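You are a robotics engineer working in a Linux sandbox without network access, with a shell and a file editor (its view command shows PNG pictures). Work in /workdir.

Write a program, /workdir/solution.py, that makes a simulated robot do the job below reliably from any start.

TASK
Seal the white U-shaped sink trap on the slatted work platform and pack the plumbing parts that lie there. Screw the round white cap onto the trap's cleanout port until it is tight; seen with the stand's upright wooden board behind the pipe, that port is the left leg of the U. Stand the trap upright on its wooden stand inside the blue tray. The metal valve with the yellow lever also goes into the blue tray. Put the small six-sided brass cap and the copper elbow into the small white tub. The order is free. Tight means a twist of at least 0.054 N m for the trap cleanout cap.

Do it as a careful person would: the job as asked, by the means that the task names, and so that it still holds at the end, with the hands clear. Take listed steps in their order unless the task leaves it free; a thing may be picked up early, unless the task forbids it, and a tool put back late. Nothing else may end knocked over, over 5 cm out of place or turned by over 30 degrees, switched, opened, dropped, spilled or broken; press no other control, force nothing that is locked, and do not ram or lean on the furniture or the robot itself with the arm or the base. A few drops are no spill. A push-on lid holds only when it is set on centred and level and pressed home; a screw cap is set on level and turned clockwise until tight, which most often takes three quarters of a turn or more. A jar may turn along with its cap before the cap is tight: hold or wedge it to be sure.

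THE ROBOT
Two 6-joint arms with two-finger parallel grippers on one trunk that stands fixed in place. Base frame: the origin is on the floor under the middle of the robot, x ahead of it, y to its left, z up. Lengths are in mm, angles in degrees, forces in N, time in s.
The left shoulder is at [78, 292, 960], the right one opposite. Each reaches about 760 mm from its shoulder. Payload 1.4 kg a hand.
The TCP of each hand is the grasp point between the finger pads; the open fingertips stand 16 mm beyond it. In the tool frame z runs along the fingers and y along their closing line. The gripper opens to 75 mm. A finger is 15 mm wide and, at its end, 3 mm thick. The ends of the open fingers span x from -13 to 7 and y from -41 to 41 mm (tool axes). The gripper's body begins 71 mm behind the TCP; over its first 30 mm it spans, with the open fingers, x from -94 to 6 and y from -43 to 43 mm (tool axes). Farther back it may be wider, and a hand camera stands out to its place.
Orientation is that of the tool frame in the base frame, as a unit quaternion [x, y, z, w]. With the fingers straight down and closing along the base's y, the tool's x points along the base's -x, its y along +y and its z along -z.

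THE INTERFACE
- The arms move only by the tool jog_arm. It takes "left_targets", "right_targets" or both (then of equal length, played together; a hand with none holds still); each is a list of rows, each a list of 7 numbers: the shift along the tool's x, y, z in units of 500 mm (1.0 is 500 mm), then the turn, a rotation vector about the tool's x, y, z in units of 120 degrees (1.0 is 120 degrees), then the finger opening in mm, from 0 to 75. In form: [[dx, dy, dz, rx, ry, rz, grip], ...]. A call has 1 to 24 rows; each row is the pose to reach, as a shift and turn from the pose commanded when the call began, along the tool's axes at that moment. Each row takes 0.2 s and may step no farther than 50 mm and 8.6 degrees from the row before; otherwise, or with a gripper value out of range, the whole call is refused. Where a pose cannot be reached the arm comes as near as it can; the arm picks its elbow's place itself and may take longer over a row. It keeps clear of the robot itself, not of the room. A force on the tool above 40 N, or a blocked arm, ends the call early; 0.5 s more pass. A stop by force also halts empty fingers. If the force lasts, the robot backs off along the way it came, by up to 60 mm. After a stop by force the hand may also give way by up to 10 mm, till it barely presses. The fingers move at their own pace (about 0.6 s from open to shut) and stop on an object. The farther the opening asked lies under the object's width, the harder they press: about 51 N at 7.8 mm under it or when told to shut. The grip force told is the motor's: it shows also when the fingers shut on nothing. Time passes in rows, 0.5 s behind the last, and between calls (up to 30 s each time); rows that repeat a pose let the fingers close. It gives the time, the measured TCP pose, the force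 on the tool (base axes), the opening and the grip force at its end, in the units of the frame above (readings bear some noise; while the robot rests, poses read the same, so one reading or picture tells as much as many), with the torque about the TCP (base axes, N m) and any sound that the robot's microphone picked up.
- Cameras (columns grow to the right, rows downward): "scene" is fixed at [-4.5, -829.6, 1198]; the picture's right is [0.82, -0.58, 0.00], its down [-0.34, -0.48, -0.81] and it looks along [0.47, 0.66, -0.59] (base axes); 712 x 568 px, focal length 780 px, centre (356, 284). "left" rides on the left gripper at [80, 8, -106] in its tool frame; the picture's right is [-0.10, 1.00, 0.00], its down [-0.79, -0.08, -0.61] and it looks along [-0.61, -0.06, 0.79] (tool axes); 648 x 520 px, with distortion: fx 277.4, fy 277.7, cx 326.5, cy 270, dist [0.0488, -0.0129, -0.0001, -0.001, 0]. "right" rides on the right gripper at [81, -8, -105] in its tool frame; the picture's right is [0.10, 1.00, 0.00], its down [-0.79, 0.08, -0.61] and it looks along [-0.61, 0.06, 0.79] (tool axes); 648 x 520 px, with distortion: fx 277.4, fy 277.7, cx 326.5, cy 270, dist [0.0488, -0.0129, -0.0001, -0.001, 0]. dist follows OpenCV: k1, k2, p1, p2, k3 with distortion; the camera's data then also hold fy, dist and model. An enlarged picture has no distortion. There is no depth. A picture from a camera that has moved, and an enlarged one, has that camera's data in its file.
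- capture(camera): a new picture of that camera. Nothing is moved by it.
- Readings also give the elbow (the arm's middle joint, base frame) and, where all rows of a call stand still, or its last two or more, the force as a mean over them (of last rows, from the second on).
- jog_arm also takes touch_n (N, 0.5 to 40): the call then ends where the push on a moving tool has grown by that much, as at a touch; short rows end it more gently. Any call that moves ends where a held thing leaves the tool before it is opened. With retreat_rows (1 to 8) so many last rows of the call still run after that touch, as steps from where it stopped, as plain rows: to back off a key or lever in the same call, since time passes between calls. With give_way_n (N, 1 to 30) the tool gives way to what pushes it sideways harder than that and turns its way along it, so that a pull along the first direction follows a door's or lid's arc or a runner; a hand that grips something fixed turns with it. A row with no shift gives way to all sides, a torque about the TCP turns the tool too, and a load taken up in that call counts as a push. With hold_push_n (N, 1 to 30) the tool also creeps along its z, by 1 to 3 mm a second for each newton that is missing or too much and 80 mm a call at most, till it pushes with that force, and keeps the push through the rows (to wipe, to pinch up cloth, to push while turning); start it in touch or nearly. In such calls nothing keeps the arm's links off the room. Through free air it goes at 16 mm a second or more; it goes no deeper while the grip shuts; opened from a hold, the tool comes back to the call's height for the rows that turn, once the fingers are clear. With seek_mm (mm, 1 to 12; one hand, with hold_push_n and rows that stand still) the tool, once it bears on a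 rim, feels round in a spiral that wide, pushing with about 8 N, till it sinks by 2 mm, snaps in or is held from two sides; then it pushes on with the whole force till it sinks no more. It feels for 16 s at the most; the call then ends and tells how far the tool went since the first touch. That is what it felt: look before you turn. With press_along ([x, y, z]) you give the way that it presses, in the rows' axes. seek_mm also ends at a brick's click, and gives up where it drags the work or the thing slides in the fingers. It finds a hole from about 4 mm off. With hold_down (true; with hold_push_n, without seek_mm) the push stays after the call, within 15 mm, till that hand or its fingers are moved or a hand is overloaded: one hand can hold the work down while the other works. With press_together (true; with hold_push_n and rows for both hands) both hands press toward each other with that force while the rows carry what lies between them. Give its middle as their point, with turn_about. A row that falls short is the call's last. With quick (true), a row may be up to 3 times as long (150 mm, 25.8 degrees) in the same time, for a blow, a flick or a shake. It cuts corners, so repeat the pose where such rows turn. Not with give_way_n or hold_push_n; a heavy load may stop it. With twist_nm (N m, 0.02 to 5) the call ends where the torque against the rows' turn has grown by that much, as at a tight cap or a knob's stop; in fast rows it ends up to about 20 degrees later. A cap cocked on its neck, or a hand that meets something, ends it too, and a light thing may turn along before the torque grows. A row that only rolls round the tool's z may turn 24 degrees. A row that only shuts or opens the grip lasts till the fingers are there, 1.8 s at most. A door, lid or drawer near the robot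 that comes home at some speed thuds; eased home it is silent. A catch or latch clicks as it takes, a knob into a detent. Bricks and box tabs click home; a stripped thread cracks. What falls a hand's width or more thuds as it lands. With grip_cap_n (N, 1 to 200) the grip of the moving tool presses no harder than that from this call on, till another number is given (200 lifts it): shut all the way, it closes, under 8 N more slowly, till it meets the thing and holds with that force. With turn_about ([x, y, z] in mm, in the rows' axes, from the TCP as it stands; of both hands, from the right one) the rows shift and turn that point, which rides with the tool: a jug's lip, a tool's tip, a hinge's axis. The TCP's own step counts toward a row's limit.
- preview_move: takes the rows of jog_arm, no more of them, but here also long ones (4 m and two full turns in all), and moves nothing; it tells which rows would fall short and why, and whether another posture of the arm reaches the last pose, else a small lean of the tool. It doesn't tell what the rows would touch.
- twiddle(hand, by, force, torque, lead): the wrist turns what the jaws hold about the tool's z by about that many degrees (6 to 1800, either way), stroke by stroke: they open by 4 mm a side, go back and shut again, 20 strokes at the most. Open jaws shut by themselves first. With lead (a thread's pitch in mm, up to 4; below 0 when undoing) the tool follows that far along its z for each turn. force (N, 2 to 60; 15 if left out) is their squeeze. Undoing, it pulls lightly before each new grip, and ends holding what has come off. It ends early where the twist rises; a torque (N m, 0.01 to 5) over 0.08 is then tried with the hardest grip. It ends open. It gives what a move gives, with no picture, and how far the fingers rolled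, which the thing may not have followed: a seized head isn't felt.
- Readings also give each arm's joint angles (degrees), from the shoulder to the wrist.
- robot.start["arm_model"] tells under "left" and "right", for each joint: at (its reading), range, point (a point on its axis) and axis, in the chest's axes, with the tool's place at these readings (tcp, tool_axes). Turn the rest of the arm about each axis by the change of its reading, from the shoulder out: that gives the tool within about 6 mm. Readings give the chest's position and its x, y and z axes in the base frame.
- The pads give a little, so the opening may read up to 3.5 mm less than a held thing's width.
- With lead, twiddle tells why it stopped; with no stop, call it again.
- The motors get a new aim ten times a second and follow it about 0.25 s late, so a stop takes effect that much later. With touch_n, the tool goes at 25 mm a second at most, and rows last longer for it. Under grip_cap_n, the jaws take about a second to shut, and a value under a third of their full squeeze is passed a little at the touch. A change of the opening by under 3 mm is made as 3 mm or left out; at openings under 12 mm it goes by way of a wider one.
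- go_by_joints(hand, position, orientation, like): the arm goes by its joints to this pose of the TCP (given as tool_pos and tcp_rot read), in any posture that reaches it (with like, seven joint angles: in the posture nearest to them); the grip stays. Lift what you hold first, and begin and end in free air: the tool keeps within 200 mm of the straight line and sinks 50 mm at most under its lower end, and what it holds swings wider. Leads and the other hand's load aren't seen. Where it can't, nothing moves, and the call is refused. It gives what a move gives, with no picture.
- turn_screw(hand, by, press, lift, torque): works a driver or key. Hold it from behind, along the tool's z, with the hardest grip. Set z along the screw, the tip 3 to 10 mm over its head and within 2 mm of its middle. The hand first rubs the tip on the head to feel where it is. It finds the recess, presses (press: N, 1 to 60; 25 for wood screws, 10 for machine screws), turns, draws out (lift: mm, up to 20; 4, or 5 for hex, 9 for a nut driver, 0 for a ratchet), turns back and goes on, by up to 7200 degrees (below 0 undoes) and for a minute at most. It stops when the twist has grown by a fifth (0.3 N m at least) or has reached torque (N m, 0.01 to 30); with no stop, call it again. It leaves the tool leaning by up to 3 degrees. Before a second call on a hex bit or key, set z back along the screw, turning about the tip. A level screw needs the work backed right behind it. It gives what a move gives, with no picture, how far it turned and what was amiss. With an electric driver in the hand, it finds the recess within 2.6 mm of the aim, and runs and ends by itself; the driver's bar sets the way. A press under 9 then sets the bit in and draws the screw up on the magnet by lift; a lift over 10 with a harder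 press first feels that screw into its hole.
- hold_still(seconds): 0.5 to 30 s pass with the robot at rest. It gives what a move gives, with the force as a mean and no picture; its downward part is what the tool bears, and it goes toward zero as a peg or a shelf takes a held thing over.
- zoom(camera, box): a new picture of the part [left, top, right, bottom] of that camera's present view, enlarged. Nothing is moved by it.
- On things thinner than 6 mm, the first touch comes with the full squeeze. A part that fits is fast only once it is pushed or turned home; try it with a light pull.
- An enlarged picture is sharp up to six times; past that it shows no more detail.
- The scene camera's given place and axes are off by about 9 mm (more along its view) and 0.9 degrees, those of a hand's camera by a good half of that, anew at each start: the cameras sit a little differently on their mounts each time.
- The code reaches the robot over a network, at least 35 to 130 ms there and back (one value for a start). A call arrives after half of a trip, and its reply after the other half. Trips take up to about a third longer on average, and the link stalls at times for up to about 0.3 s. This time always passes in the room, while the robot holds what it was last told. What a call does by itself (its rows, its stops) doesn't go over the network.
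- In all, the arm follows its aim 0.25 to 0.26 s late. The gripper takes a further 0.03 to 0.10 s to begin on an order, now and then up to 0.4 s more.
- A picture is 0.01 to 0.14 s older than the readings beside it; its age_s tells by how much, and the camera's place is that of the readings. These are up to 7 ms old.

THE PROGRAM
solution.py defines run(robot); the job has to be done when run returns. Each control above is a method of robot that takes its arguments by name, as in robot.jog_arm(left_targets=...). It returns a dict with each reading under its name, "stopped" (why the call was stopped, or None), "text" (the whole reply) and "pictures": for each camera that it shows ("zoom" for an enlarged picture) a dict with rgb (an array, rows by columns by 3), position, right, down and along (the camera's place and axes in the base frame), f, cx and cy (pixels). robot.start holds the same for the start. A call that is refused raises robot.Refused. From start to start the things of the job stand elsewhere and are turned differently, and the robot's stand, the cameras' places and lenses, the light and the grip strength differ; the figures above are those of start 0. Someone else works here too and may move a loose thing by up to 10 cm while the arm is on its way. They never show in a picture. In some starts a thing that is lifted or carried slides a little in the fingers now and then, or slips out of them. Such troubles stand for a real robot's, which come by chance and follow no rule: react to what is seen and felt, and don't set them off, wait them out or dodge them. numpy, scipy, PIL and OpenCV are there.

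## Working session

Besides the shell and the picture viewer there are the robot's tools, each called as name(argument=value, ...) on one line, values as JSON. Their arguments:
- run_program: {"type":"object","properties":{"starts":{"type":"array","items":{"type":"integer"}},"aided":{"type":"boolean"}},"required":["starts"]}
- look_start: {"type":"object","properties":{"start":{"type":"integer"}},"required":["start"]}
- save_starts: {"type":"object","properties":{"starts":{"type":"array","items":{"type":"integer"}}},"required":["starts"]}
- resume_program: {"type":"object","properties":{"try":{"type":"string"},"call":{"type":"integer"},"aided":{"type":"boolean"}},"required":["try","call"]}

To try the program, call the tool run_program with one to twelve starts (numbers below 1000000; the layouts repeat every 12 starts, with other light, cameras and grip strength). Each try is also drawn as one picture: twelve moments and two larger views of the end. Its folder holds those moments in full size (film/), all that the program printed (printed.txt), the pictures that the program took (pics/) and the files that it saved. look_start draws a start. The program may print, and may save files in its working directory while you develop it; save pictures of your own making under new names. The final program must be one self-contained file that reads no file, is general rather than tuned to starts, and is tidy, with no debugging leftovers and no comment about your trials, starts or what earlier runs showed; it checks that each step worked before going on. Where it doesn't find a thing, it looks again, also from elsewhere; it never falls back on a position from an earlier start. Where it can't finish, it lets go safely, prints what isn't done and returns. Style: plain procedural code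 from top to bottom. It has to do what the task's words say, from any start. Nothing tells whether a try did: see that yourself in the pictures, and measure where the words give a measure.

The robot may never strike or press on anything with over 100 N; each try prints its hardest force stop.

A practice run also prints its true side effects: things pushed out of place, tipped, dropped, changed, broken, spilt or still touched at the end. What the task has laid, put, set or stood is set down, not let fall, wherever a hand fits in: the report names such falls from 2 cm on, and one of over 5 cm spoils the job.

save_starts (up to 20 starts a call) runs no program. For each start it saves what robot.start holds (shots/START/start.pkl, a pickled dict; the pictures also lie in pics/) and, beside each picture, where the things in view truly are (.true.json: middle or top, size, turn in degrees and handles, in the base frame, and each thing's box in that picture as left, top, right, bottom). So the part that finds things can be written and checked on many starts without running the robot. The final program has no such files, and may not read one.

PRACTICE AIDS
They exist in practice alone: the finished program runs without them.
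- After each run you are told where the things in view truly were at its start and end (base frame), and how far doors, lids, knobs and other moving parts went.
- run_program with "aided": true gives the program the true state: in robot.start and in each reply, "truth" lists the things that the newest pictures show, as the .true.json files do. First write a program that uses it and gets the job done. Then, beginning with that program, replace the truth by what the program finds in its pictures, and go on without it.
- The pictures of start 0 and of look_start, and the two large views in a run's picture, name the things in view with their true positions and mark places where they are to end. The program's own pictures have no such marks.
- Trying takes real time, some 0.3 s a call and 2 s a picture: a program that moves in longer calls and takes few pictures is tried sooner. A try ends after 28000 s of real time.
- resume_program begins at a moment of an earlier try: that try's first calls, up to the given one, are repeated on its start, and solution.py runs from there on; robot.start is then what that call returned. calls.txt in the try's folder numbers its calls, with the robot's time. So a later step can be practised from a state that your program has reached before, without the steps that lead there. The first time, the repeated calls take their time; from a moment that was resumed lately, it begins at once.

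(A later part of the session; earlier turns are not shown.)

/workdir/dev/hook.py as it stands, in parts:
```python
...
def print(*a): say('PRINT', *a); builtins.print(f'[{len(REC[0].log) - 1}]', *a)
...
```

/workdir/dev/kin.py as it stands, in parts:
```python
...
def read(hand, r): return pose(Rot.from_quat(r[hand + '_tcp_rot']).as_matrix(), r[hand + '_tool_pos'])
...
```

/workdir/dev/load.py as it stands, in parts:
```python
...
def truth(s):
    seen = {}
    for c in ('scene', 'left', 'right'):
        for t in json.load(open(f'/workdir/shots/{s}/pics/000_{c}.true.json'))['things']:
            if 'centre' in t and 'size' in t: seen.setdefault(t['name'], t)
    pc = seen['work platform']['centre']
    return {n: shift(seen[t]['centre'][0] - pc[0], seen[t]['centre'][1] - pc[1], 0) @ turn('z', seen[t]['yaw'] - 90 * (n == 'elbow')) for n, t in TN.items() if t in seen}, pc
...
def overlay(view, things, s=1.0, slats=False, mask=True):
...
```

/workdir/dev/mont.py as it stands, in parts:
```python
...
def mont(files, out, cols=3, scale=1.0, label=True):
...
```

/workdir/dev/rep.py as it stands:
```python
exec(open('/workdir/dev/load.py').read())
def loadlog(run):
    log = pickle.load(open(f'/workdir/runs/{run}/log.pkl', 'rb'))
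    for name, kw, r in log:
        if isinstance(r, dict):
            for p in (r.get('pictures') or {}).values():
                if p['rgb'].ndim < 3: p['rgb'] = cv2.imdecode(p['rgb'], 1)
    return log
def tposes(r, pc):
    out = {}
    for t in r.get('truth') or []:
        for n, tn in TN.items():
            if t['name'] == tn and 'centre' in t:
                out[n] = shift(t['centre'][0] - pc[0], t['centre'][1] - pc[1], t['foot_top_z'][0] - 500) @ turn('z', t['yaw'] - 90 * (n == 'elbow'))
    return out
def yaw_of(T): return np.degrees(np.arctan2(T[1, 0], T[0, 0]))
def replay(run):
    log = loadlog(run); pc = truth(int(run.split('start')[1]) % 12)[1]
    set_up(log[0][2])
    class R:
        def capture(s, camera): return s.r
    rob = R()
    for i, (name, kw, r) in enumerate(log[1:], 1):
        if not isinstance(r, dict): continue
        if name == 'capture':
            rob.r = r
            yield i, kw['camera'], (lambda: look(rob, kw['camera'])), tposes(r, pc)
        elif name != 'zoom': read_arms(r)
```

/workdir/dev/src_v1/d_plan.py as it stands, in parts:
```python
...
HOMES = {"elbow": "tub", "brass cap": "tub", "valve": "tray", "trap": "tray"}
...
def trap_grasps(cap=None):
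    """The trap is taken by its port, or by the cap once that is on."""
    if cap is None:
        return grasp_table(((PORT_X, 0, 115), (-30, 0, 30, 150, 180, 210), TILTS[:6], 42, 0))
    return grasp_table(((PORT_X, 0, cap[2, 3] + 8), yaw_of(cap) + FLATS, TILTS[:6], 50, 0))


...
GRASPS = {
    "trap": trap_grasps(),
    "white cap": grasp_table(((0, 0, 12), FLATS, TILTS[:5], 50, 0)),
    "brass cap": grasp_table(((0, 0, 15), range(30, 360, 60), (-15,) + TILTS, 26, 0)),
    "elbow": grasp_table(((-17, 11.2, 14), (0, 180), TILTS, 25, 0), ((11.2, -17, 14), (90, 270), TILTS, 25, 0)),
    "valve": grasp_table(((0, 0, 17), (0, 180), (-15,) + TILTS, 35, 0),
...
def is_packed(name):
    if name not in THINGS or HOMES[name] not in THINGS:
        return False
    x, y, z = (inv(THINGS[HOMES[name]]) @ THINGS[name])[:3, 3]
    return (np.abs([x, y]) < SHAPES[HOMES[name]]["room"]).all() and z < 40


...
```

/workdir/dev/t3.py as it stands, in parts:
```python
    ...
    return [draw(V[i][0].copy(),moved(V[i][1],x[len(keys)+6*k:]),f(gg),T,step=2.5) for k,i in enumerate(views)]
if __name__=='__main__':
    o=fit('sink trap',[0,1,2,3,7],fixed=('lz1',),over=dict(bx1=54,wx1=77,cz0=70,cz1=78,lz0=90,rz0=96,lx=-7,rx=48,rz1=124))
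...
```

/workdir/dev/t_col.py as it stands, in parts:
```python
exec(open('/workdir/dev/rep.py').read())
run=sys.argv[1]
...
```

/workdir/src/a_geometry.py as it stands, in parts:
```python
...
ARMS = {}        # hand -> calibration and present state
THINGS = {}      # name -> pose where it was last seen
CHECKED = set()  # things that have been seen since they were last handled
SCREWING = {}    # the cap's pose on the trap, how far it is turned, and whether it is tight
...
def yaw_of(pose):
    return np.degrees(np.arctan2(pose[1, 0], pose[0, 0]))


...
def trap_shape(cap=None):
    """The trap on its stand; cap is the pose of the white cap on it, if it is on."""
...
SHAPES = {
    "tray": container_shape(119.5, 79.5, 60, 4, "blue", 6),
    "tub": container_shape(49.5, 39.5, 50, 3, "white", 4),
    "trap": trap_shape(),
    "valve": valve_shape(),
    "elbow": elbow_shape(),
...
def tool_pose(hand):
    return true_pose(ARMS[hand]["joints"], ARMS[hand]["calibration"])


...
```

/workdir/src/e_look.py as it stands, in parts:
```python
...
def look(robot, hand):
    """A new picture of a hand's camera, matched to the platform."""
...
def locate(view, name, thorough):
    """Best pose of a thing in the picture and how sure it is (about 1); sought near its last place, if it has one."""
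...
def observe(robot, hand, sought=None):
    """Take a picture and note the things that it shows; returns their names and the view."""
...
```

```bash
cd /workdir; cut -c1-170 runs/016_start19/notes.txt | head -150
```

```text
[6 6s] look r (-101,-289,250;164)   | tray=1.04(93,-226,0;1) trap=1.00(-89,-42,-0;-106) tub?=0.76(144,-490,-0;153) white?=0.38(171,-125,0;35)
[8 12s] look r (-94,-96,249;-168)   | tray=1.01 trap=1.03 tub=0.93(77,425,0;31) white=0.97(-83,96,-0;-1) elbow=0.90(-67,300,-0;-30) brass=0.97(-42,197,0;13)
[15 24s] look l (-86,347,256;170)   | tray=0.92 trap=0.96 tub=1.06 white=0.91 elbow=1.01 brass=1.07
[17 28s] look l (-141,192,249;145)   | trap=0.93(-89,-18,0;-107) tub=0.97 white=0.99 elbow=1.03 brass=1.02
[20 39s] look r (-109,-41,199;-160)   | tray=1.01 trap=0.92(-89,-31,-0;-106) tub=0.62 white=0.98(-83,96,-0;0) valve=1.12(112,178,0;-125) elbow=0.89(-68,299,-0;-32) brass=
[20 39s] TAKE elbow left w 25 tilt 27 cost 295 -> tub
[26 63s] look l (-65,280,76;58)  elbow | tray=0.90 white?=0.31 elbow=1.26(-67,310,0;-35) brass=1.13
[29 69s] held 23.3 57.6 [-0.7  0.  -0.6]
[34 82s] look l (62,437,105;-154)  tub | tub=0.94(77,441,0;31)
[34 82s] place (65,426,17;121) (-18,-6,17;90)
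[40 92s] LET GO elbow (62,426,14;121) 23.3
[46 103s] look l (-77,427,198;-180)  elbow | tub?=0.41 white=0.95(-83,112,-0;-0) valve=1.11(108,194,-0;-119) elbow=1.05(53,426,-0;121) brass=1.07
[46 103s] TAKE brass cap left w 26 tilt 40 cost 79 -> tub
[50 111s] look l (-49,211,79;164)  brass cap | tray?=0.57 trap=0.79 white=0.99 valve=0.85 brass=1.14(-42,208,0;11)
[53 117s] held 28.4 57.7 [-0.  -0.  -0.9]
[57 125s] look l (89,447,101;-149) NOT-ALIGNED tub | tub?=0.70(159,482,0;26) elbow=1.36
[59 129s] look l (-77,445,197;-177)  tub | tub?=0.69(193,494,-0;1) white=0.91 valve=1.07
[61 133s] look l (89,449,100;-149) NOT-ALIGNED tub | tub=0.82(69,436,1;25) elbow=0.81
[61 133s] place (88,445,11;55) (21,-0,10;30)
[67 144s] LET GO brass cap (85,446,7;55) 28.4
[73 154s] look l (-70,440,201;-178)  brass cap | tub=1.03 white=0.92 valve=1.15 elbow=1.12 brass=1.09(84,445,3;-5)
[73 154s] TAKE valve left w 50 tilt 55 cost 491 -> None
[77 174s] look l (92,178,109;152)  valve | tray=0.71 valve=1.21(111,187,-1;-121)
[81 181s] held 49.3 58.6 [-0.5  0.   0.3]
[86 189s] look l (-114,216,80;135)   | trap=0.97 white?=0.54
[86 189s] place (-97,224,0;-135) (-97,224,0;-135)
[88 193s] LET GO valve (-95,223,0;-135) 49.3
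[94 204s] look l (-149,249,198;153)  valve | tray?=0.40 trap=0.96 tub=1.07 white=1.00 valve=1.16(-94,225,-0;-135) elbow=0.76 brass=1.06
[94 204s] TAKE valve right w 35 tilt 40 cost 167 -> tray
[100 231s] look r (-99,219,77;-135)  valve | tub=0.85(64,418,-0;27) valve?=0.68(-96,209,-0;-133)
[100 231s] PRINT Trouble: the valve is not where it was
[105 246s] look l (-146,252,199;154)  valve | tray?=0.52 trap=0.95 tub=1.06(67,435,0;26) white=0.98 valve=1.29(-94,224,-0;-135) elbow=0.69 brass=1.01
[108 256s] look r (-86,-210,200;177)  tray | tray=1.11(93,-223,0;-0) trap=0.99 white?=0.41
[108 256s] TAKE valve right w 35 tilt 34 cost 173 -> tray
[112 276s] look r (-99,222,79;-135)  valve | tub=0.88(66,420,-0;22) valve=0.68(-89,216,-0;-136)
[115 282s] held 32.8 57.4 [-0.5 -0.  -0.9]
[116 284s] EXTRA {'stopped': 'stopped in row 6 (right hand): the held thing left the tool; the commanded pose is now the measured one', 'stopped in row 6 (right hand)': '
[116 284s] PRINT Trouble: the right arm was held up (stopped in row 6 (right hand): the held thing left the tool; the commanded pose is now the measured one)
[122 301s] look l (-131,252,199;155)  valve | tray?=0.40 trap=0.97(-89,-24,-0;-106) tub=0.99(66,437,0;28) white=0.96 valve=1.21(-97,224,-0;-135) elbow=0.91 brass=1.02
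[125 310s] look r (-86,-213,201;176)  tray | tray=1.06(90,-222,-0;179) trap=1.00 white?=0.33
[125 310s] TAKE valve right w 35 tilt 34 cost 169 -> tray
[129 331s] look r (-101,222,79;-135)  valve | tub=0.87(66,420,-0;25) valve=0.72(-93,213,-0;-137)
[132 337s] held 33.0 58.6 [-0.  -0.  -1.2]
[138 348s] look r (32,-249,105;134)  tray | tray=0.86(91,-223,0;-1)
[138 348s] place (35,-253,10;134) (-55,-31,10;135)
[142 356s] LET GO valve (35,-253,9;134) 32.8
[148 366s] look r (-85,-238,200;173)  valve | tray=0.95 trap=0.98 valve=0.77(34,-253,3;136)
[148 366s] TAKE white cap right w 50 tilt 20 cost 63 -> trap
[152 376s] look r (-86,107,79;-112)  white cap | tub=0.94 white=0.98(-83,97,-0;0)
[155 382s] held 48.8 58.7 [-0.6  0.  -0.8]
[159 391s] look r (-92,-29,183;164)  trap | tray=1.04 trap=1.00(-89,-38,-0;-106) valve?=0.58
[159 391s] place (-87,-30,142;-83) (-8,0,142;23)
[161 394s] look r (-90,-29,176;164)   | tray=1.02 trap=0.99 valve?=0.59
[161 394s]    offset [-0.5 -1.2 25.5] turned 0 trap (-89,-38,0;-106) hold [ 4.8 -0.  20.1]
[163 396s] look r (-91,-30,169;164)   | tray=1.04 trap=0.99 valve?=0.56
[163 396s]    offset [ 1.  -2.1 18.1] turned 0 trap (-89,-38,0;-106) hold [ 4.9 -0.  20. ]
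[165 399s] look r (-87,-29,165;164)   | tray=1.04 trap=0.99 valve?=0.53
[165 399s]    offset [-1.   1.8 14.1] turned 0 trap (-89,-38,0;-106) hold [ 4.9  0.  20. ]
[167 401s] look r (-92,-30,157;164)   | tray=1.06 trap=0.97 valve?=0.49
[167 401s]    offset [ 0.2 -0.8  6.7] turned 0 trap (-91,-38,0;-107) hold [ 4.7  0.1 20. ]
[169 404s] look r (-91,-29,156;164)   | tray=1.07 trap=0.98 valve?=0.51
[169 404s]    offset [-0.3 -0.6  5.6] turned 0 trap (-91,-37,0;-107) hold [ 4.7  0.2 20. ]
[171 409s] look r (-90,-27,156;103)   | tray=0.96 trap=0.97 valve=0.76
[171 409s]    offset [-0.7  0.1  6.1] turned 0 trap (-92,-38,0;-107) hold [ 4.7  0.3 20. ]
[171 409s] LET GO white cap (-89,-30,136;-144) 48.8
[174 414s] TAKE trap right w 50 tilt 0 cost 0 -> None
[178 426s] look r (-91,-32,204;-77)  trap | trap=1.02(-92,-34,-0;-107)
[181 432s] held 49.1 58.0 [ 0.1  0.  -0.5]
[183 436s] look r (-88,-28,151;-137)   | tray=0.82 trap=0.96
[183 436s]    offset [-0.7  0.6  4.8] turned 60 trap (-91,-36,0;-107) hold [ 0.2 -0.1 16.4]
[185 440s] look r (-88,-29,150;164)   | tray=0.96 trap=0.99 valve?=0.34
[185 440s]    offset [-0.2  0.   3.9] turned 120 trap (-91,-36,0;-107) hold [ 0.7  0.3 16.4]
[187 445s] look r (-89,-30,151;104)   | tray=0.70 trap=1.00 valve?=0.53
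[187 445s]    offset [-0.6  0.5  4.2] turned 180 trap (-92,-37,0;-108) hold [ 0.8  0.2 16.4]
[189 448s] look r (-90,-30,150;79)   | tray=0.86 trap=1.01
[189 448s]    offset [-0.5 -0.   4. ] turned 239 trap (-92,-37,0;-107) hold [ 0.8  0.2 16.4]
[189 448s] LET GO white cap (-89,-29,134;11) 49.1
[192 453s] TAKE trap right w 50 tilt 0 cost 0 -> None
[197 468s] look r (-90,-30,204;-57)  trap | trap=0.99(-92,-33,-0;-108) tub=0.94
[203 477s] held 49.1 57.9 [-0.4  0.   0.1]
[205 481s] look r (-89,-26,148;-116)   | trap=0.87
[205 481s]    offset [2.2 0.4 1.6] turned 264 trap (-91,-33,0;-107) hold [ 1.9  0.1 16. ]
[207 486s] look r (-88,-27,146;-176)   | tray=1.02 trap=0.97 tub?=0.54 valve?=0.46
[207 486s]    offset [-0.2  0.2  0.4] turned 324 trap (-92,-34,0;-107) hold [ 1.8  0.5 16. ]
[209 491s] look r (-89,-30,146;124)   | trap=1.00 valve?=0.54
[209 491s]    offset [-0.5  0.9 -0. ] turned 384 trap (-93,-36,0;-108) hold [ 1.6  0.8 16.1]
[211 494s] look r (-91,-30,146;79)   | tray=0.90 trap=1.01
[211 494s]    offset [ 0.1  0.7 -0.4] turned 444 trap (-93,-35,0;-108) hold [ 1.6  0.8 16.1]
[211 494s] LET GO white cap (-90,-29,130;147) 48.8
[214 500s] TAKE trap right w 50 tilt 0 cost 0 -> None
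[219 514s] look r (-91,-29,202;-56)  trap | trap=1.00(-93,-33,-0;-108) tub=0.94
[222 520s] held 48.8 57.9 [0.4 0.  0.1]
[224 522s] look r (-90,-26,147;-76)   | trap=1.01 tub=0.97
[224 522s]    offset [0.9 0.4 0.8] turned 489 trap (-92,-34,0;-108) hold [ 2.8 -0.  15.9]
[226 525s] look r (-90,-25,146;-96)   | trap=0.99
[226 525s]    offset [0.6 0.6 0.4] turned 508 trap (-93,-35,0;-108) hold [ 3.2  0.1 16.1]
[228 527s] look r (-89,-24,146;-116)   | trap=0.93
[228 527s]    offset [-0.1  0.7  0.2] turned 529 trap (-93,-33,0;-109) hold [ 2.4  0.2 16.1]
[230 530s] look r (-89,-24,146;-134)   | tray=0.73 trap=0.91
[230 530s]    offset [-0.1 -0.7 -0.2] turned 548 trap (-94,-31,0;-121) hold [ 1.9  0.8 16.1]
[232 533s] look r (-89,-25,146;-154)   | tray=0.83 trap=0.98 tub=1.00
[232 533s]    offset [ 0.6 -0.8 -0.4] turned 554 trap (-96,-30,0;-140) hold [ 1.9  1.  16.1]
[232 533s] LET GO white cap (-91,-25,130;48) 48.8
[235 539s] TAKE trap right w 50 tilt 40 cost 58 -> tray
[239 546s] look r (-96,-26,198;-155)  trap | tray=0.90 trap=0.97(-97,-29,0;-140) tub=0.88
[242 552s] held 48.8 58.3 [ 0.6 -0.  -1.3]
[247 561s] look r (128,-202,225;166) NOT-ALIGNED tray |
[251 568s] look r (-73,-197,201;178)  tray | tray=1.15(93,-223,0;-0)
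[255 575s] look r (124,-204,220;165) NOT-ALIGNED tray |
[259 582s] look r (-75,-197,201;178)  tray | tray=1.13(93,-222,0;-0)
[263 589s] look r (123,-202,219;165) NOT-ALIGNED tray |
[267 596s] look r (-73,-198,202;178)  tray | tray=1.12(93,-223,0;0)
[271 604s] look r (126,-205,224;165) NOT-ALIGNED tray |
[275 611s] look r (-73,-199,201;178)  tray | tray=1.12(93,-223,0;-0)
[279 618s] look r (125,-203,223;165) NOT-ALIGNED tray |
[283 625s] look r (-73,-199,201;178)  tray | tray=1.12(93,-223,0;-0)
[283 625s] PRINT Trouble: there is no way to put the trap down as planned
[288 636s] look r (-5,58,170;-150)   | tub=0.95
[288 636s] place (0,56,0;-135) (0,56,0;-135)
[290 639s] LET GO trap (1,56,3;-135) 49.1
[295 647s] look r (-120,-1,200;-154)  trap | tray=1.01 trap=0.99(2,59,-0;-136) valve=0.67
[295 647s] TAKE trap right w 50 tilt 40 cost 69 -> tray
[298 654s] look r (0,60,198;-150)  trap | trap=0.98(2,58,0;-136) tub=0.97
[301 660s] held 48.8 58.2 [ 1.1 -0.  -0.1]
[306 669s] look r (124,-197,219;165) NOT-ALIGNED tray |
[310 676s] look r (-73,-196,202;178)  tray | tray=1.13(94,-223,0;-0)
[314 683s] look r (123,-198,220;166) NOT-ALIGNED tray |
[318 690s] look r (-71,-195,204;178)  tray | tray=1.14(94,-223,0;-0)
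[322 697s] look r (121,-198,216;166) NOT-ALIGNED tray |
[326 705s] look r (-74,-194,202;178)  tray | tray=1.13(94,-223,0;-0)
[330 712s] look r (121,-198,218;166) NOT-ALIGNED tray |
[334 719s] look r (-72,-195,199;179)  tray | tray=1.13(94,-223,0;-0)
[338 726s] look r (123,-199,217;166) NOT-ALIGNED tray |
[342 733s] look r (-73,-195,202;178)  tray | tray=1.14(92,-222,0;-0)
[342 733s] PRINT Trouble: there is no way to put the trap down as planned
[347 743s] look r (-2,59,169;-150)   | tub=0.98
[347 743s] place (0,56,0;-135) (0,56,0;-135)
[349 747s] LET GO trap (1,56,3;-135) 49.1
[354 756s] look r (-121,-3,199;-154)  trap | tray=1.03 trap=0.99(1,58,-0;-134) valve=0.61
[354 756s] TAKE trap right w 50 tilt 40 cost 71 -> tray
[357 762s] look r (2,61,202;-149)  trap | trap=0.92(1,58,0;-134) tub=0.97
[360 768s] held 48.8 57.8 [ 0.8 -0.  -0.5]
[365 777s] look r (127,-203,221;165) NOT-ALIGNED tray |
[369 784s] look r (-74,-199,201;178)  tray | tray=1.11(93,-222,0;-0)
[373 792s] look r (123,-201,218;165) NOT-ALIGNED tray |
[377 798s] look r (-73,-197,199;178)  tray | tray=1.11(93,-222,0;-0)
[381 806s] look r (126,-202,221;165) NOT-ALIGNED tray |
[385 813s] look r (-72,-197,202;178)  tray | tray=1.12(93,-222,0;0)
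[389 820s] look r (126,-202,220;166) NOT-ALIGNED tray |
[393 827s] look r (-73,-196,201;178)  tray | tray=1.12(93,-222,0;0)
```

```bash
cd /workdir; cat > dev/show.py <<'E'
# show.py run calls...  -> m.png with overlays of the things as noted after each picture
exec(open('/workdir/dev/rep.py').read())
class R:
    def capture(s,camera): return s.r
def restore(states,i):
    A,T,S=states[i][:3]
    import copy
    ARMS.clear(); ARMS.update(copy.deepcopy(A)); THINGS.clear(); THINGS.update(copy.deepcopy(T)); SCREWING.update(S)
    CHECKED.clear(); CHECKED.update(states[i][3] if len(states[i])>3 else T)
    SHAPES['trap']=trap_shape(S['cap']); GRASPS['trap']=trap_grasps(S['cap'])
    for a in ARMS.values(): a.setdefault('woods',[])
def again(log,states,i,sought=None):
    restore(states,i); rob=R(); rob.r=log[i][2]; hand=log[i][1]['camera']
    return (hand,)+observe(rob,hand,sought)
def load(run): return loadlog(run), pickle.load(open(f'/workdir/runs/{run}/states.pkl','rb'))
if __name__=='__main__':
    log,states=load(sys.argv[1]); ims=[]
    for i in map(int,sys.argv[2:]):
        hand,seen,view=again(log,states,i); arm=ARMS[hand]
        th=[(n,THINGS[n]) for n in THINGS if n!=arm['held']]+([(arm['held'],tool_pose(hand)@arm['hold'])] if arm['held'] else [])
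        im=overlay(view,th,1.0,mask=False); cv2.putText(im,f'{i} {hand} '+' '.join(n[:4] for n in seen),(3,14),0,0.5,(255,255,0),1); ims.append(im)
    mont(ims,'/workdir/m.png',3 if len(ims)!=4 else 2,1.0 if len(ims)<=4 else 0.85)
E
python dev/show.py 016_start19 34 57 77 100 112 247
```

```text
(no output)
```

View /workdir/m.png

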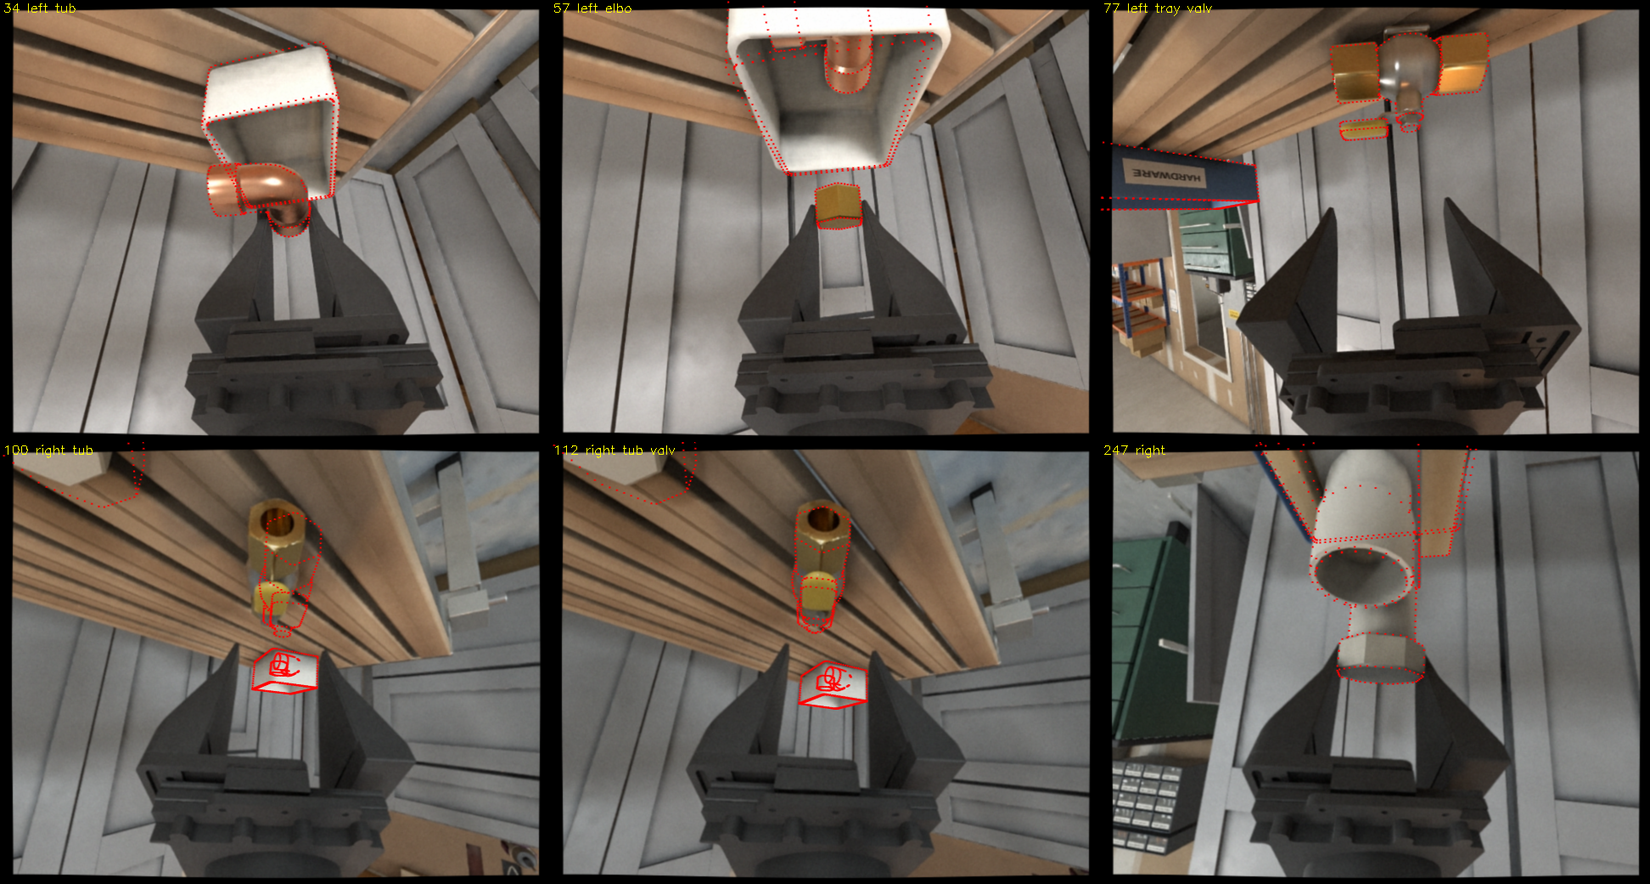

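```bash
cd /workdir; cat > dev/t_err.py <<'E'
exec(open('/workdir/dev/show.py').read().split("if __name__")[0])
rows=[]
for run in sys.argv[1:]:
    log,states=load(run); pc=truth(int(run.split('start')[1])%12)[1]
    for i in sorted(states):
        if i>260: break
        restore(states,i); rob=R(); rob.r=log[i][2]; hand=log[i][1]['camera']
        if not ARMS[hand]['aligned']: continue
        view=look(rob,hand); tp=tposes(rob.r,pc)
        for n in list(THINGS):
            if n==ARMS[hand]['held'] or n not in tp: continue
            pose,q=locate(view,n,False)
            if q>0.6:
                rep=SHAPES[n]['repeat']; d=(pose-tp[n])[:2,3]; dy=(yaw_of(inv(tp[n])@pose)+rep/2)%rep-rep/2
                c=view['camera'][:3,3]; ray=tp[n][:3,3]-c
                rows.append((run,i,hand,n,q,norm(ray),np.degrees(np.arcsin(-ray[2]/norm(ray))),d[0],d[1],dy,view['aligned'],n in HOMES and is_packed(n)))
pickle.dump(rows,open(f'/tmp/err_{sys.argv[1]}.pkl','wb'))
E
(python dev/t_err.py 016_start13 016_start19 & python dev/t_err.py 016_start14 015_start9; wait); python - <<'E'
import pickle,glob,numpy as np,collections
rows=[r for f in glob.glob('/tmp/err_*.pkl') for r in pickle.load(open(f,'rb'))]
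pics=collections.defaultdict(list)
for r in rows: pics[r[:2]].append(r)
out=[]
for k,rs in pics.items():
    near=min(rs,key=lambda r:r[5]+1000*(r[4]<0.85))
    for r in rs: out.append((r[3],r[4],r[5],r[6],r[7],r[8]-near[8] if r is not near else np.nan,r[9],r[10],r[11]))
for n in sorted({o[0] for o in out}):
    for lo,hi in ((0,220),(220,320),(320,420),(420,550),(550,2000)):
        a=np.array([o[4:7] for o in out if o[0]==n and lo<=o[2]<hi and o[7]])
        if len(a): print(f'{n:10s} {lo:4d} n={len(a):3d} p50',np.nanpercentile(abs(a),50,axis=0).round(1),'p90',np.nanpercentile(abs(a),90,axis=0).round(1),'max',np.nanmax(abs(a),axis=0).round(1))
for run in sorted({k[0] for k in pics}):
    print(run,' '.join(f"{k[1]}{rs[0][2][0]}:{min(rs,key=lambda r:r[5]+1000*(r[4]<0.85))[8]:.0f}" for k,rs in sorted(pics.items()) if k[0]==run))
E
```

```text
brass cap     0 n=  6 p50 [0.2 1.6 1.9] p90 [1.1 1.6 4.1] max [1.2 1.6 4.4]
brass cap   220 n=  3 p50 [0.3 0.4 3.5] p90 [ 6.   0.6 11.5] max [ 7.4  0.6 13.5]
brass cap   320 n= 31 p50 [0.6 1.  2. ] p90 [1.4 2.1 5.5] max [ 1.5  2.2 10.3]
brass cap   420 n= 18 p50 [0.7 0.8 4.5] p90 [1.9 2.2 6.8] max [3.7 2.8 8.7]
brass cap   550 n=  2 p50 [0.8 0.6 3.2] p90 [0.9 0.9 3.4] max [0.9 0.9 3.4]
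elbow         0 n=  5 p50 [1.  0.6 0.6] p90 [1.4 0.6 1.3] max [1.5 0.6 1.5]
elbow       220 n=  4 p50 [0.5 2.9 0.5] p90 [1.2 2.9 3.2] max [1.5 2.9 4.2]
elbow       320 n= 40 p50 [0.8 0.7 1.8] p90 [2.2 3.4 5.6] max [ 4.4  3.7 22.9]
elbow       420 n=  3 p50 [0.5 2.4 3.1] p90 [3.4 3.6 3.7] max [4.1 3.9 3.9]
elbow       550 n=  1 p50 [0.9 2.7 2.9] p90 [0.9 2.7 2.9] max [0.9 2.7 2.9]
trap          0 n=  2 p50 [1.4 0.5 0.3] p90 [2.5 0.8 0.3] max [2.8 0.9 0.3]
trap        220 n= 66 p50 [0.5 1.8 0.3] p90 [1.6 4.9 0.7] max [3.  7.  2.6]
trap        320 n= 29 p50 [0.7 1.2 0.3] p90 [2.  3.9 0.7] max [2.8 5.2 2.6]
trap        420 n= 24 p50 [1.2 1.1 0.2] p90 [1.6 2.4 0.7] max [2.2 5.1 2.4]
trap        550 n=  2 p50 [0.4 1.8 0.4] p90 [0.5 2.8 0.4] max [0.5 3.  0.4]
tray          0 n=  1 p50 [0.5 nan 1. ] p90 [0.5 nan 1. ] max [0.5 nan 1. ]
tray        220 n=  3 p50 [2.  0.6 0.1] p90 [4.6 0.6 1.3] max [5.2 0.6 1.5]
tray        320 n= 68 p50 [2.3 1.1 0.7] p90 [4.2 3.5 1.4] max [4.7 7.5 2.3]
tray        420 n= 20 p50 [1.1 3.4 0.4] p90 [4.6 6.  2. ] max [ 7.8 10.1  2.9]
tray        550 n= 20 p50 [2.1 2.1 0.8] p90 [4.  3.8 2.4] max [4.7 4.2 2.7]
tub           0 n=  6 p50 [0.6 2.1 0.1] p90 [1.  2.1 1.7] max [1.1 2.1 2.3]
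tub         220 n=  7 p50 [0.5 0.8 0.9] p90 [3.9 3.2 2.7] max [4.4 4.6 3. ]
tub         320 n= 45 p50 [0.5 1.  0.5] p90 [1.3 5.2 1.8] max [4.8 8.  3.4]
tub         420 n= 19 p50 [0.8 1.5 1.1] p90 [2.4 2.3 2.3] max [3.  3.5 3.1]
tub         550 n= 10 p50 [0.7 2.7 1.2] p90 [1.8 6.5 1.8] max [5.3 6.6 4.9]
valve         0 n= 19 p50 [0.7 0.9 0.6] p90 [2.9 6.  1.6] max [3.9 7.5 2.6]
valve       220 n=  7 p50 [0.9 0.2 1.7] p90 [3.2 0.7 4.5] max [4.9 0.8 8.2]
valve       320 n= 36 p50 [1.1 0.7 0.9] p90 [2.2 2.3 2.3] max [ 5.2  5.6 17. ]
valve       420 n=  6 p50 [2.  1.4 2.2] p90 [2.5 2.3 2.9] max [2.7 2.7 3. ]
valve       550 n=  1 p50 [0.3 1.3 0. ] p90 [0.3 1.3 0. ] max [0.3 1.3 0. ]
white cap     0 n= 11 p50 [0.4 1.  0.3] p90 [1.3 1.1 1.2] max [1.3 1.2 1.2]
white cap   220 n= 10 p50 [0.1 1.2 0.5] p90 [0.9 2.2 1.5] max [0.9 2.4 1.8]
white cap   320 n= 28 p50 [0.2 0.8 0.3] p90 [0.5 2.  2.1] max [0.8 3.9 4.1]
white cap   420 n= 12 p50 [0.3 1.  0.6] p90 [0.6 1.6 1.8] max [0.9 1.7 2.4]
015_start9 8r:8 15l:9 17l:11 20l:10 22l:11 24l:12 28l:11 36l:12 45l:11 47l:9 51l:9 59l:12 68r:12 71l:8 77r:15 88r:8 94r:8 100r:9 106r:9 112r:11 116r:10 127r:11 129r:15 133r:11 143r:12 147r:13 151r:13 155r:13 159r:12 163r:11 171r:12 173r:11 177r:10 187r:13 191r:12 195r:15 199r:16 203r:16 207r:15 215r:9 217r:11 221r:10 224r:10 226r:11 231r:10 243r:12 247r:12 251r:14 255r:14 259r:14
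016_start13 8r:8 15l:8 17l:-2 23l:-1 31l:2 41l:-0 45l:-3 53l:-3 65l:-3 71r:6 76l:-5 78l:-2 84r:6 89l:-5 95r:6 100l:-5 106r:6 111l:-5 113l:-2 119r:5 127r:2 136r:6 140r:5 148r:5 156r:5 160r:4 166r:5 173r:5 177r:6 184r:3 186r:4 188r:4 190r:3 192r:3 194r:5 196r:5 198r:4 206r:5
016_start14 8r:13 15l:11 17l:12 20r:15 25l:14 32l:14 40l:14 44l:13 46l:16 48l:16 56l:16 64l:15 68l:10 71l:12 75l:11 83l:10 94r:13 99r:12 107r:10 116r:13 122l:11 130l:14 137l:13 142l:13 150l:14 152l:13 154l:11 156l:11 158l:11 160l:12 162l:12 164l:13 166l:14 168l:14 170l:14 172l:12 174l:11 176l:10 178l:10 180l:11 188l:13 193l:12 195l:11 197l:10 199l:11 207l:13 212l:12 214l:11 216l:11 218l:11 220l:11 226l:11 232l:13 239l:13 244r:13 253r:10 260r:10
016_start19 8r:16 15l:16 17l:27 20r:19 26l:26 34l:33 46l:30 50l:28 57l:32 59l:28 61l:29 73l:30 77l:25 86l:23 94l:27 100r:9 105l:26 108r:14 112r:11 122l:27 125r:15 129r:11 138r:16 148r:13 152r:16 159r:12 161r:12 163r:12 165r:12 167r:14 169r:15 171r:13 178r:16 183r:15 185r:15 187r:13 189r:13 197r:15 205r:17 207r:15 209r:13 211r:14 219r:16 224r:15 226r:14 228r:15 230r:15 232r:14 239r:15 251r:16 259r:17
numpy/lib/_nanfunctions_impl.py:1617: RuntimeWarning: All-NaN slice encountered
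  return fnb._ureduce(a,
<stdin>:12: RuntimeWarning: All-NaN slice encountered
```

```bash
cd /workdir; cat > dev/moves.py <<'E'
# list true motions of things that are not held
import pickle,sys,numpy as np
TN = {'parts tray':'tray','small white tub':'tub','sink trap':'trap','ball valve':'valve','copper elbow':'elbow','trap cleanout cap':'white cap','brass test cap':'brass cap'}
for run in sys.argv[1:]:
    log=pickle.load(open(f'/workdir/runs/{run}/log.pkl','rb')); states=pickle.load(open(f'/workdir/runs/{run}/states.pkl','rb'))
    last={}; print(run)
    for i,(name,kw,r) in enumerate(log):
        if not isinstance(r,dict): continue
        for t in r.get('truth') or []:
            if t['name'] in TN and 'centre' in t:
                n=TN[t['name']]; v=np.array(t['centre']+[t['yaw'],t.get('tilt',0)])
                if n in last and (abs(v-last[n][1])[:3].max()>2.5 or abs((v[3]-last[n][1][3]+180)%360-180)>2.5): print('  ',last[n][0],i,name,n,last[n][1],'->',v)
                last[n]=i,v
E
python dev/moves.py 016_start14 | head -60; sed -n 5,30p runs/016_start14/notes.txt | cut -c1-170
```

```text
016_start14
   28 29 jog_arm elbow [ 444.  351.  513. -161.    0.] -> [ 440.  351.  530. -161.    1.]
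   29 30 jog_arm elbow [ 440.  351.  530. -161.    1.] -> [ 439.  351.  589. -161.    1.]
   30 31 jog_arm elbow [ 439.  351.  589. -161.    1.] -> [ 587.  387.  588. -177.    0.]
   32 33 jog_arm elbow [ 587.  387.  588. -177.    0.] -> [ 588.  387.  581. -177.    1.]
   33 34 jog_arm elbow [ 588.  387.  581. -177.    1.] -> [ 585.  386.  521. -177.    1.]
   35 36 jog_arm elbow [ 587.  386.  521. -177.    1.] -> [588. 388. 516. 179.   0.]
   42 43 jog_arm brass cap [544. 198. 510.  82.   0.] -> [602. 208. 510.  82.   0.]
   43 44 capture brass cap [602. 208. 510.  82.   0.] -> [609. 209. 510.  82.   0.]
   44 45 jog_arm brass cap [609. 209. 510.  82.   0.] -> [642. 216. 510.  83.   0.]
   52 53 jog_arm brass cap [643. 218. 510.  82.   0.] -> [637. 219. 523.  82.   1.]
   53 54 jog_arm brass cap [637. 219. 523.  82.   1.] -> [632. 220. 576.  83.   2.]
   54 55 jog_arm brass cap [632. 220. 576.  83.   2.] -> [587. 427. 594. 166.   1.]
   56 57 jog_arm brass cap [587. 427. 594. 166.   1.] -> [577. 428. 584. 169.   0.]
   57 58 jog_arm brass cap [577. 428. 584. 169.   0.] -> [577. 429. 527. 169.   0.]
   58 59 jog_arm brass cap [577. 429. 527. 169.   0.] -> [574. 429. 522. 169.   1.]
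   59 60 jog_arm brass cap [574. 429. 522. 169.   1.] -> [574. 429. 514. 169.   0.]
   59 60 jog_arm tub [581. 404. 527. 108.   3.] -> [576. 405. 525. 109.   0.]
   59 60 jog_arm elbow [586. 387. 518. 179.   3.] -> [ 580.  389.  517. -180.    9.]
   78 79 jog_arm valve [526. 130. 522. -18.   0.] -> [523. 131. 539. -18.   0.]
   79 80 jog_arm valve [523. 131. 539. -18.   0.] -> [524. 131. 673. -18.   0.]
   80 81 jog_arm valve [524. 131. 673. -18.   0.] -> [405. -36. 672. -67.   1.]
   81 82 jog_arm valve [405. -36. 672. -67.   1.] -> [406. -38. 549. -67.   0.]
   83 84 jog_arm valve [406. -38. 549. -67.   0.] -> [407. -40. 544. -68.   0.]
   85 86 jog_arm valve [405. -40. 542. -68.   0.] -> [407. -42. 524. -68.   0.]
   102 103 jog_arm valve [406. -41. 522. -68.   0.] -> [404. -42. 540. -68.   0.]
   103 104 jog_arm valve [404. -42. 540. -68.   0.] -> [403. -43. 614. -68.   1.]
   104 105 jog_arm valve [403. -43. 614. -68.   1.] -> [ 400. -206.  615.  -81.    1.]
   105 106 jog_arm valve [ 400. -206.  615.  -81.    1.] -> [ 402. -206.  596.  -81.    1.]
   107 108 jog_arm valve [ 402. -206.  596.  -81.    1.] -> [ 403. -210.  588.  -81.    1.]
   108 109 jog_arm valve [ 403. -210.  588.  -81.    1.] -> [ 406. -209.  588.  -81.    1.]
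   109 110 jog_arm valve [ 406. -209.  588.  -81.    1.] -> [ 406. -210.  526.  -81.    1.]
   125 126 jog_arm trap [568. -12. 565. 150.   0.] -> [568. -11. 581. 150.   0.]
   126 127 jog_arm trap [568. -11. 581. 150.   0.] -> [569. -12. 609. 150.   0.]
   127 128 jog_arm trap [569. -12. 609. 150.   0.] -> [453. 209. 612. 179.   0.]
   128 129 jog_arm trap [453. 209. 612. 179.   0.] -> [454. 209. 589. 180.   0.]
   130 131 jog_arm trap [454. 209. 589. 180.   0.] -> [454. 209. 582. 180.   0.]
   131 132 jog_arm trap [454. 209. 582. 180.   0.] -> [454. 209. 565. 180.   0.]
   145 146 jog_arm white cap [422.  79. 509.  -1.   0.] -> [419.  81. 526.  -1.   0.]
   146 147 jog_arm white cap [419.  81. 526.  -1.   0.] -> [418.  81. 630.  -1.   1.]
   147 148 jog_arm white cap [418.  81. 630.  -1.   1.] -> [418. 169. 660. 115.   1.]
   148 149 jog_arm white cap [418. 169. 660. 115.   1.] -> [458. 210. 675. 180.   0.]
   150 151 jog_arm white cap [458. 210. 675. 180.   0.] -> [ 461.  211.  666. -180.    0.]
   152 153 jog_arm white cap [ 461.  211.  666. -180.    0.] -> [ 463.  210.  659. -180.    1.]
   154 155 jog_arm white cap [ 463.  210.  659. -180.    1.] -> [ 463.  209.  654. -180.    1.]
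   156 157 jog_arm white cap [ 463.  209.  654. -180.    1.] -> [459. 208. 648. 180.   0.]
   158 159 jog_arm white cap [459. 208. 648. 180.   0.] -> [460. 207. 639. 180.   0.]
   160 161 jog_arm white cap [460. 207. 639. 180.   0.] -> [458. 207. 666. 180.   0.]
   162 163 jog_arm white cap [458. 207. 666. 180.   0.] -> [461. 207. 665. 180.   1.]
   164 165 jog_arm white cap [461. 207. 665. 180.   1.] -> [461. 207. 659. 180.   0.]
   166 167 jog_arm white cap [461. 207. 659. 180.   0.] -> [ 460.  208.  654. -180.    0.]
   168 169 jog_arm white cap [ 460.  208.  654. -180.    0.] -> [ 459.  209.  648. -180.    0.]
   170 171 jog_arm white cap [ 459.  209.  648. -180.    0.] -> [ 462.  209.  645. -180.    0.]
   172 173 jog_arm white cap [ 462.  209.  645. -180.    0.] -> [461. 208. 645. 121.   0.]
   174 175 jog_arm white cap [461. 208. 645. 121.   0.] -> [461. 208. 644.  60.   0.]
   176 177 jog_arm white cap [461. 208. 644.  60.   0.] -> [461. 208. 643.   0.   0.]
   178 179 jog_arm white cap [461. 208. 643.   0.   0.] -> [461. 208. 643. -19.   0.]
   191 192 jog_arm white cap [461. 208. 643. -20.   0.] -> [461. 208. 642. -79.   0.]
   193 194 jog_arm white cap [461. 208. 642. -79.   0.] -> [ 461.  209.  642. -140.    0.]
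   195 196 jog_arm white cap [ 461.  209.  642. -140.    0.] -> [461. 208. 641. 160.   0.]
[20 40s] look r (-103,-63,200;-148)   | tray=0.98 trap=1.04 white=0.97 valve=1.18(23,147,-0;-24) elbow=1.09
[20 40s] TAKE elbow left w 25 tilt 40 cost 265 -> tub
[25 60s] look l (-56,378,75;-158)  elbow | tub=0.87 elbow=1.39(-60,366,0;111) brass=1.05
[28 66s] held 23.7 55.6 [0.6 0.  0. ]
[32 72s] look l (93,415,95;-176)  tub | tub=0.87(81,420,-1;109)
[32 72s] place (84,402,9;94) (-18,3,10;-15)
[34 78s] LET GO elbow (82,403,8;94) 23.7
[40 87s] look l (-28,384,201;-170)  elbow | tub=1.05 white=0.65 valve=0.92 elbow=1.30(87,403,0;88) brass=1.10
[40 87s] TAKE brass cap left w 26 tilt 40 cost 154 -> tub
[44 96s] look l (35,213,76;173)  brass cap | trap=0.98 tub=0.85 valve=1.09 brass=0.97(99,224,-0;35)
[46 98s] look l (93,223,76;-175)  brass cap | tub?=0.50 valve=1.00 brass=1.04(140,234,0;27)
[48 101s] look l (134,234,76;177)  brass cap | brass=1.06(140,233,0;24)
[52 108s] held 28.5 55.0 [ 2.2 -0.  -0.4]
[56 117s] look l (81,437,103;-102)  tub | tub=0.85(80,422,0;110) elbow=1.14
[56 117s] place (74,446,17;110) (25,-3,17;-0)
[58 122s] LET GO brass cap (74,445,15;110) 28.5
[64 135s] look l (-37,417,199;-165)  brass cap | tub=1.07 valve=1.11 elbow=1.30 brass=1.04(69,444,3;54)
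[64 135s] TAKE valve left w 27 tilt 40 cost 135 -> tray
[68 154s] look l (-14,157,78;162)  valve | tray?=0.42 trap=0.97 white=1.07 valve?=0.53(22,145,-0;-18)
[68 154s] PRINT Trouble: the valve is not where it was
[71 160s] look l (-46,171,200;160)  valve | tray=0.93 trap=0.76 tub=1.00 white=1.05 valve=1.02(21,144,0;-18) elbow=1.37 brass=0.93
[71 160s] TAKE valve left w 35 tilt 27 cost 137 -> None
[75 179s] look l (16,145,79;163)  valve | tray?=0.48 trap=0.97 white=1.03 valve=1.08(23,142,-0;-17)
[78 185s] held 32.9 55.3 [-0.3  0.  -1.2]
[83 195s] look l (-98,-22,51;113)   | tray=0.66 trap=0.82
[83 195s] place (-97,-28,0;-67) (-97,-28,0;-67)
```

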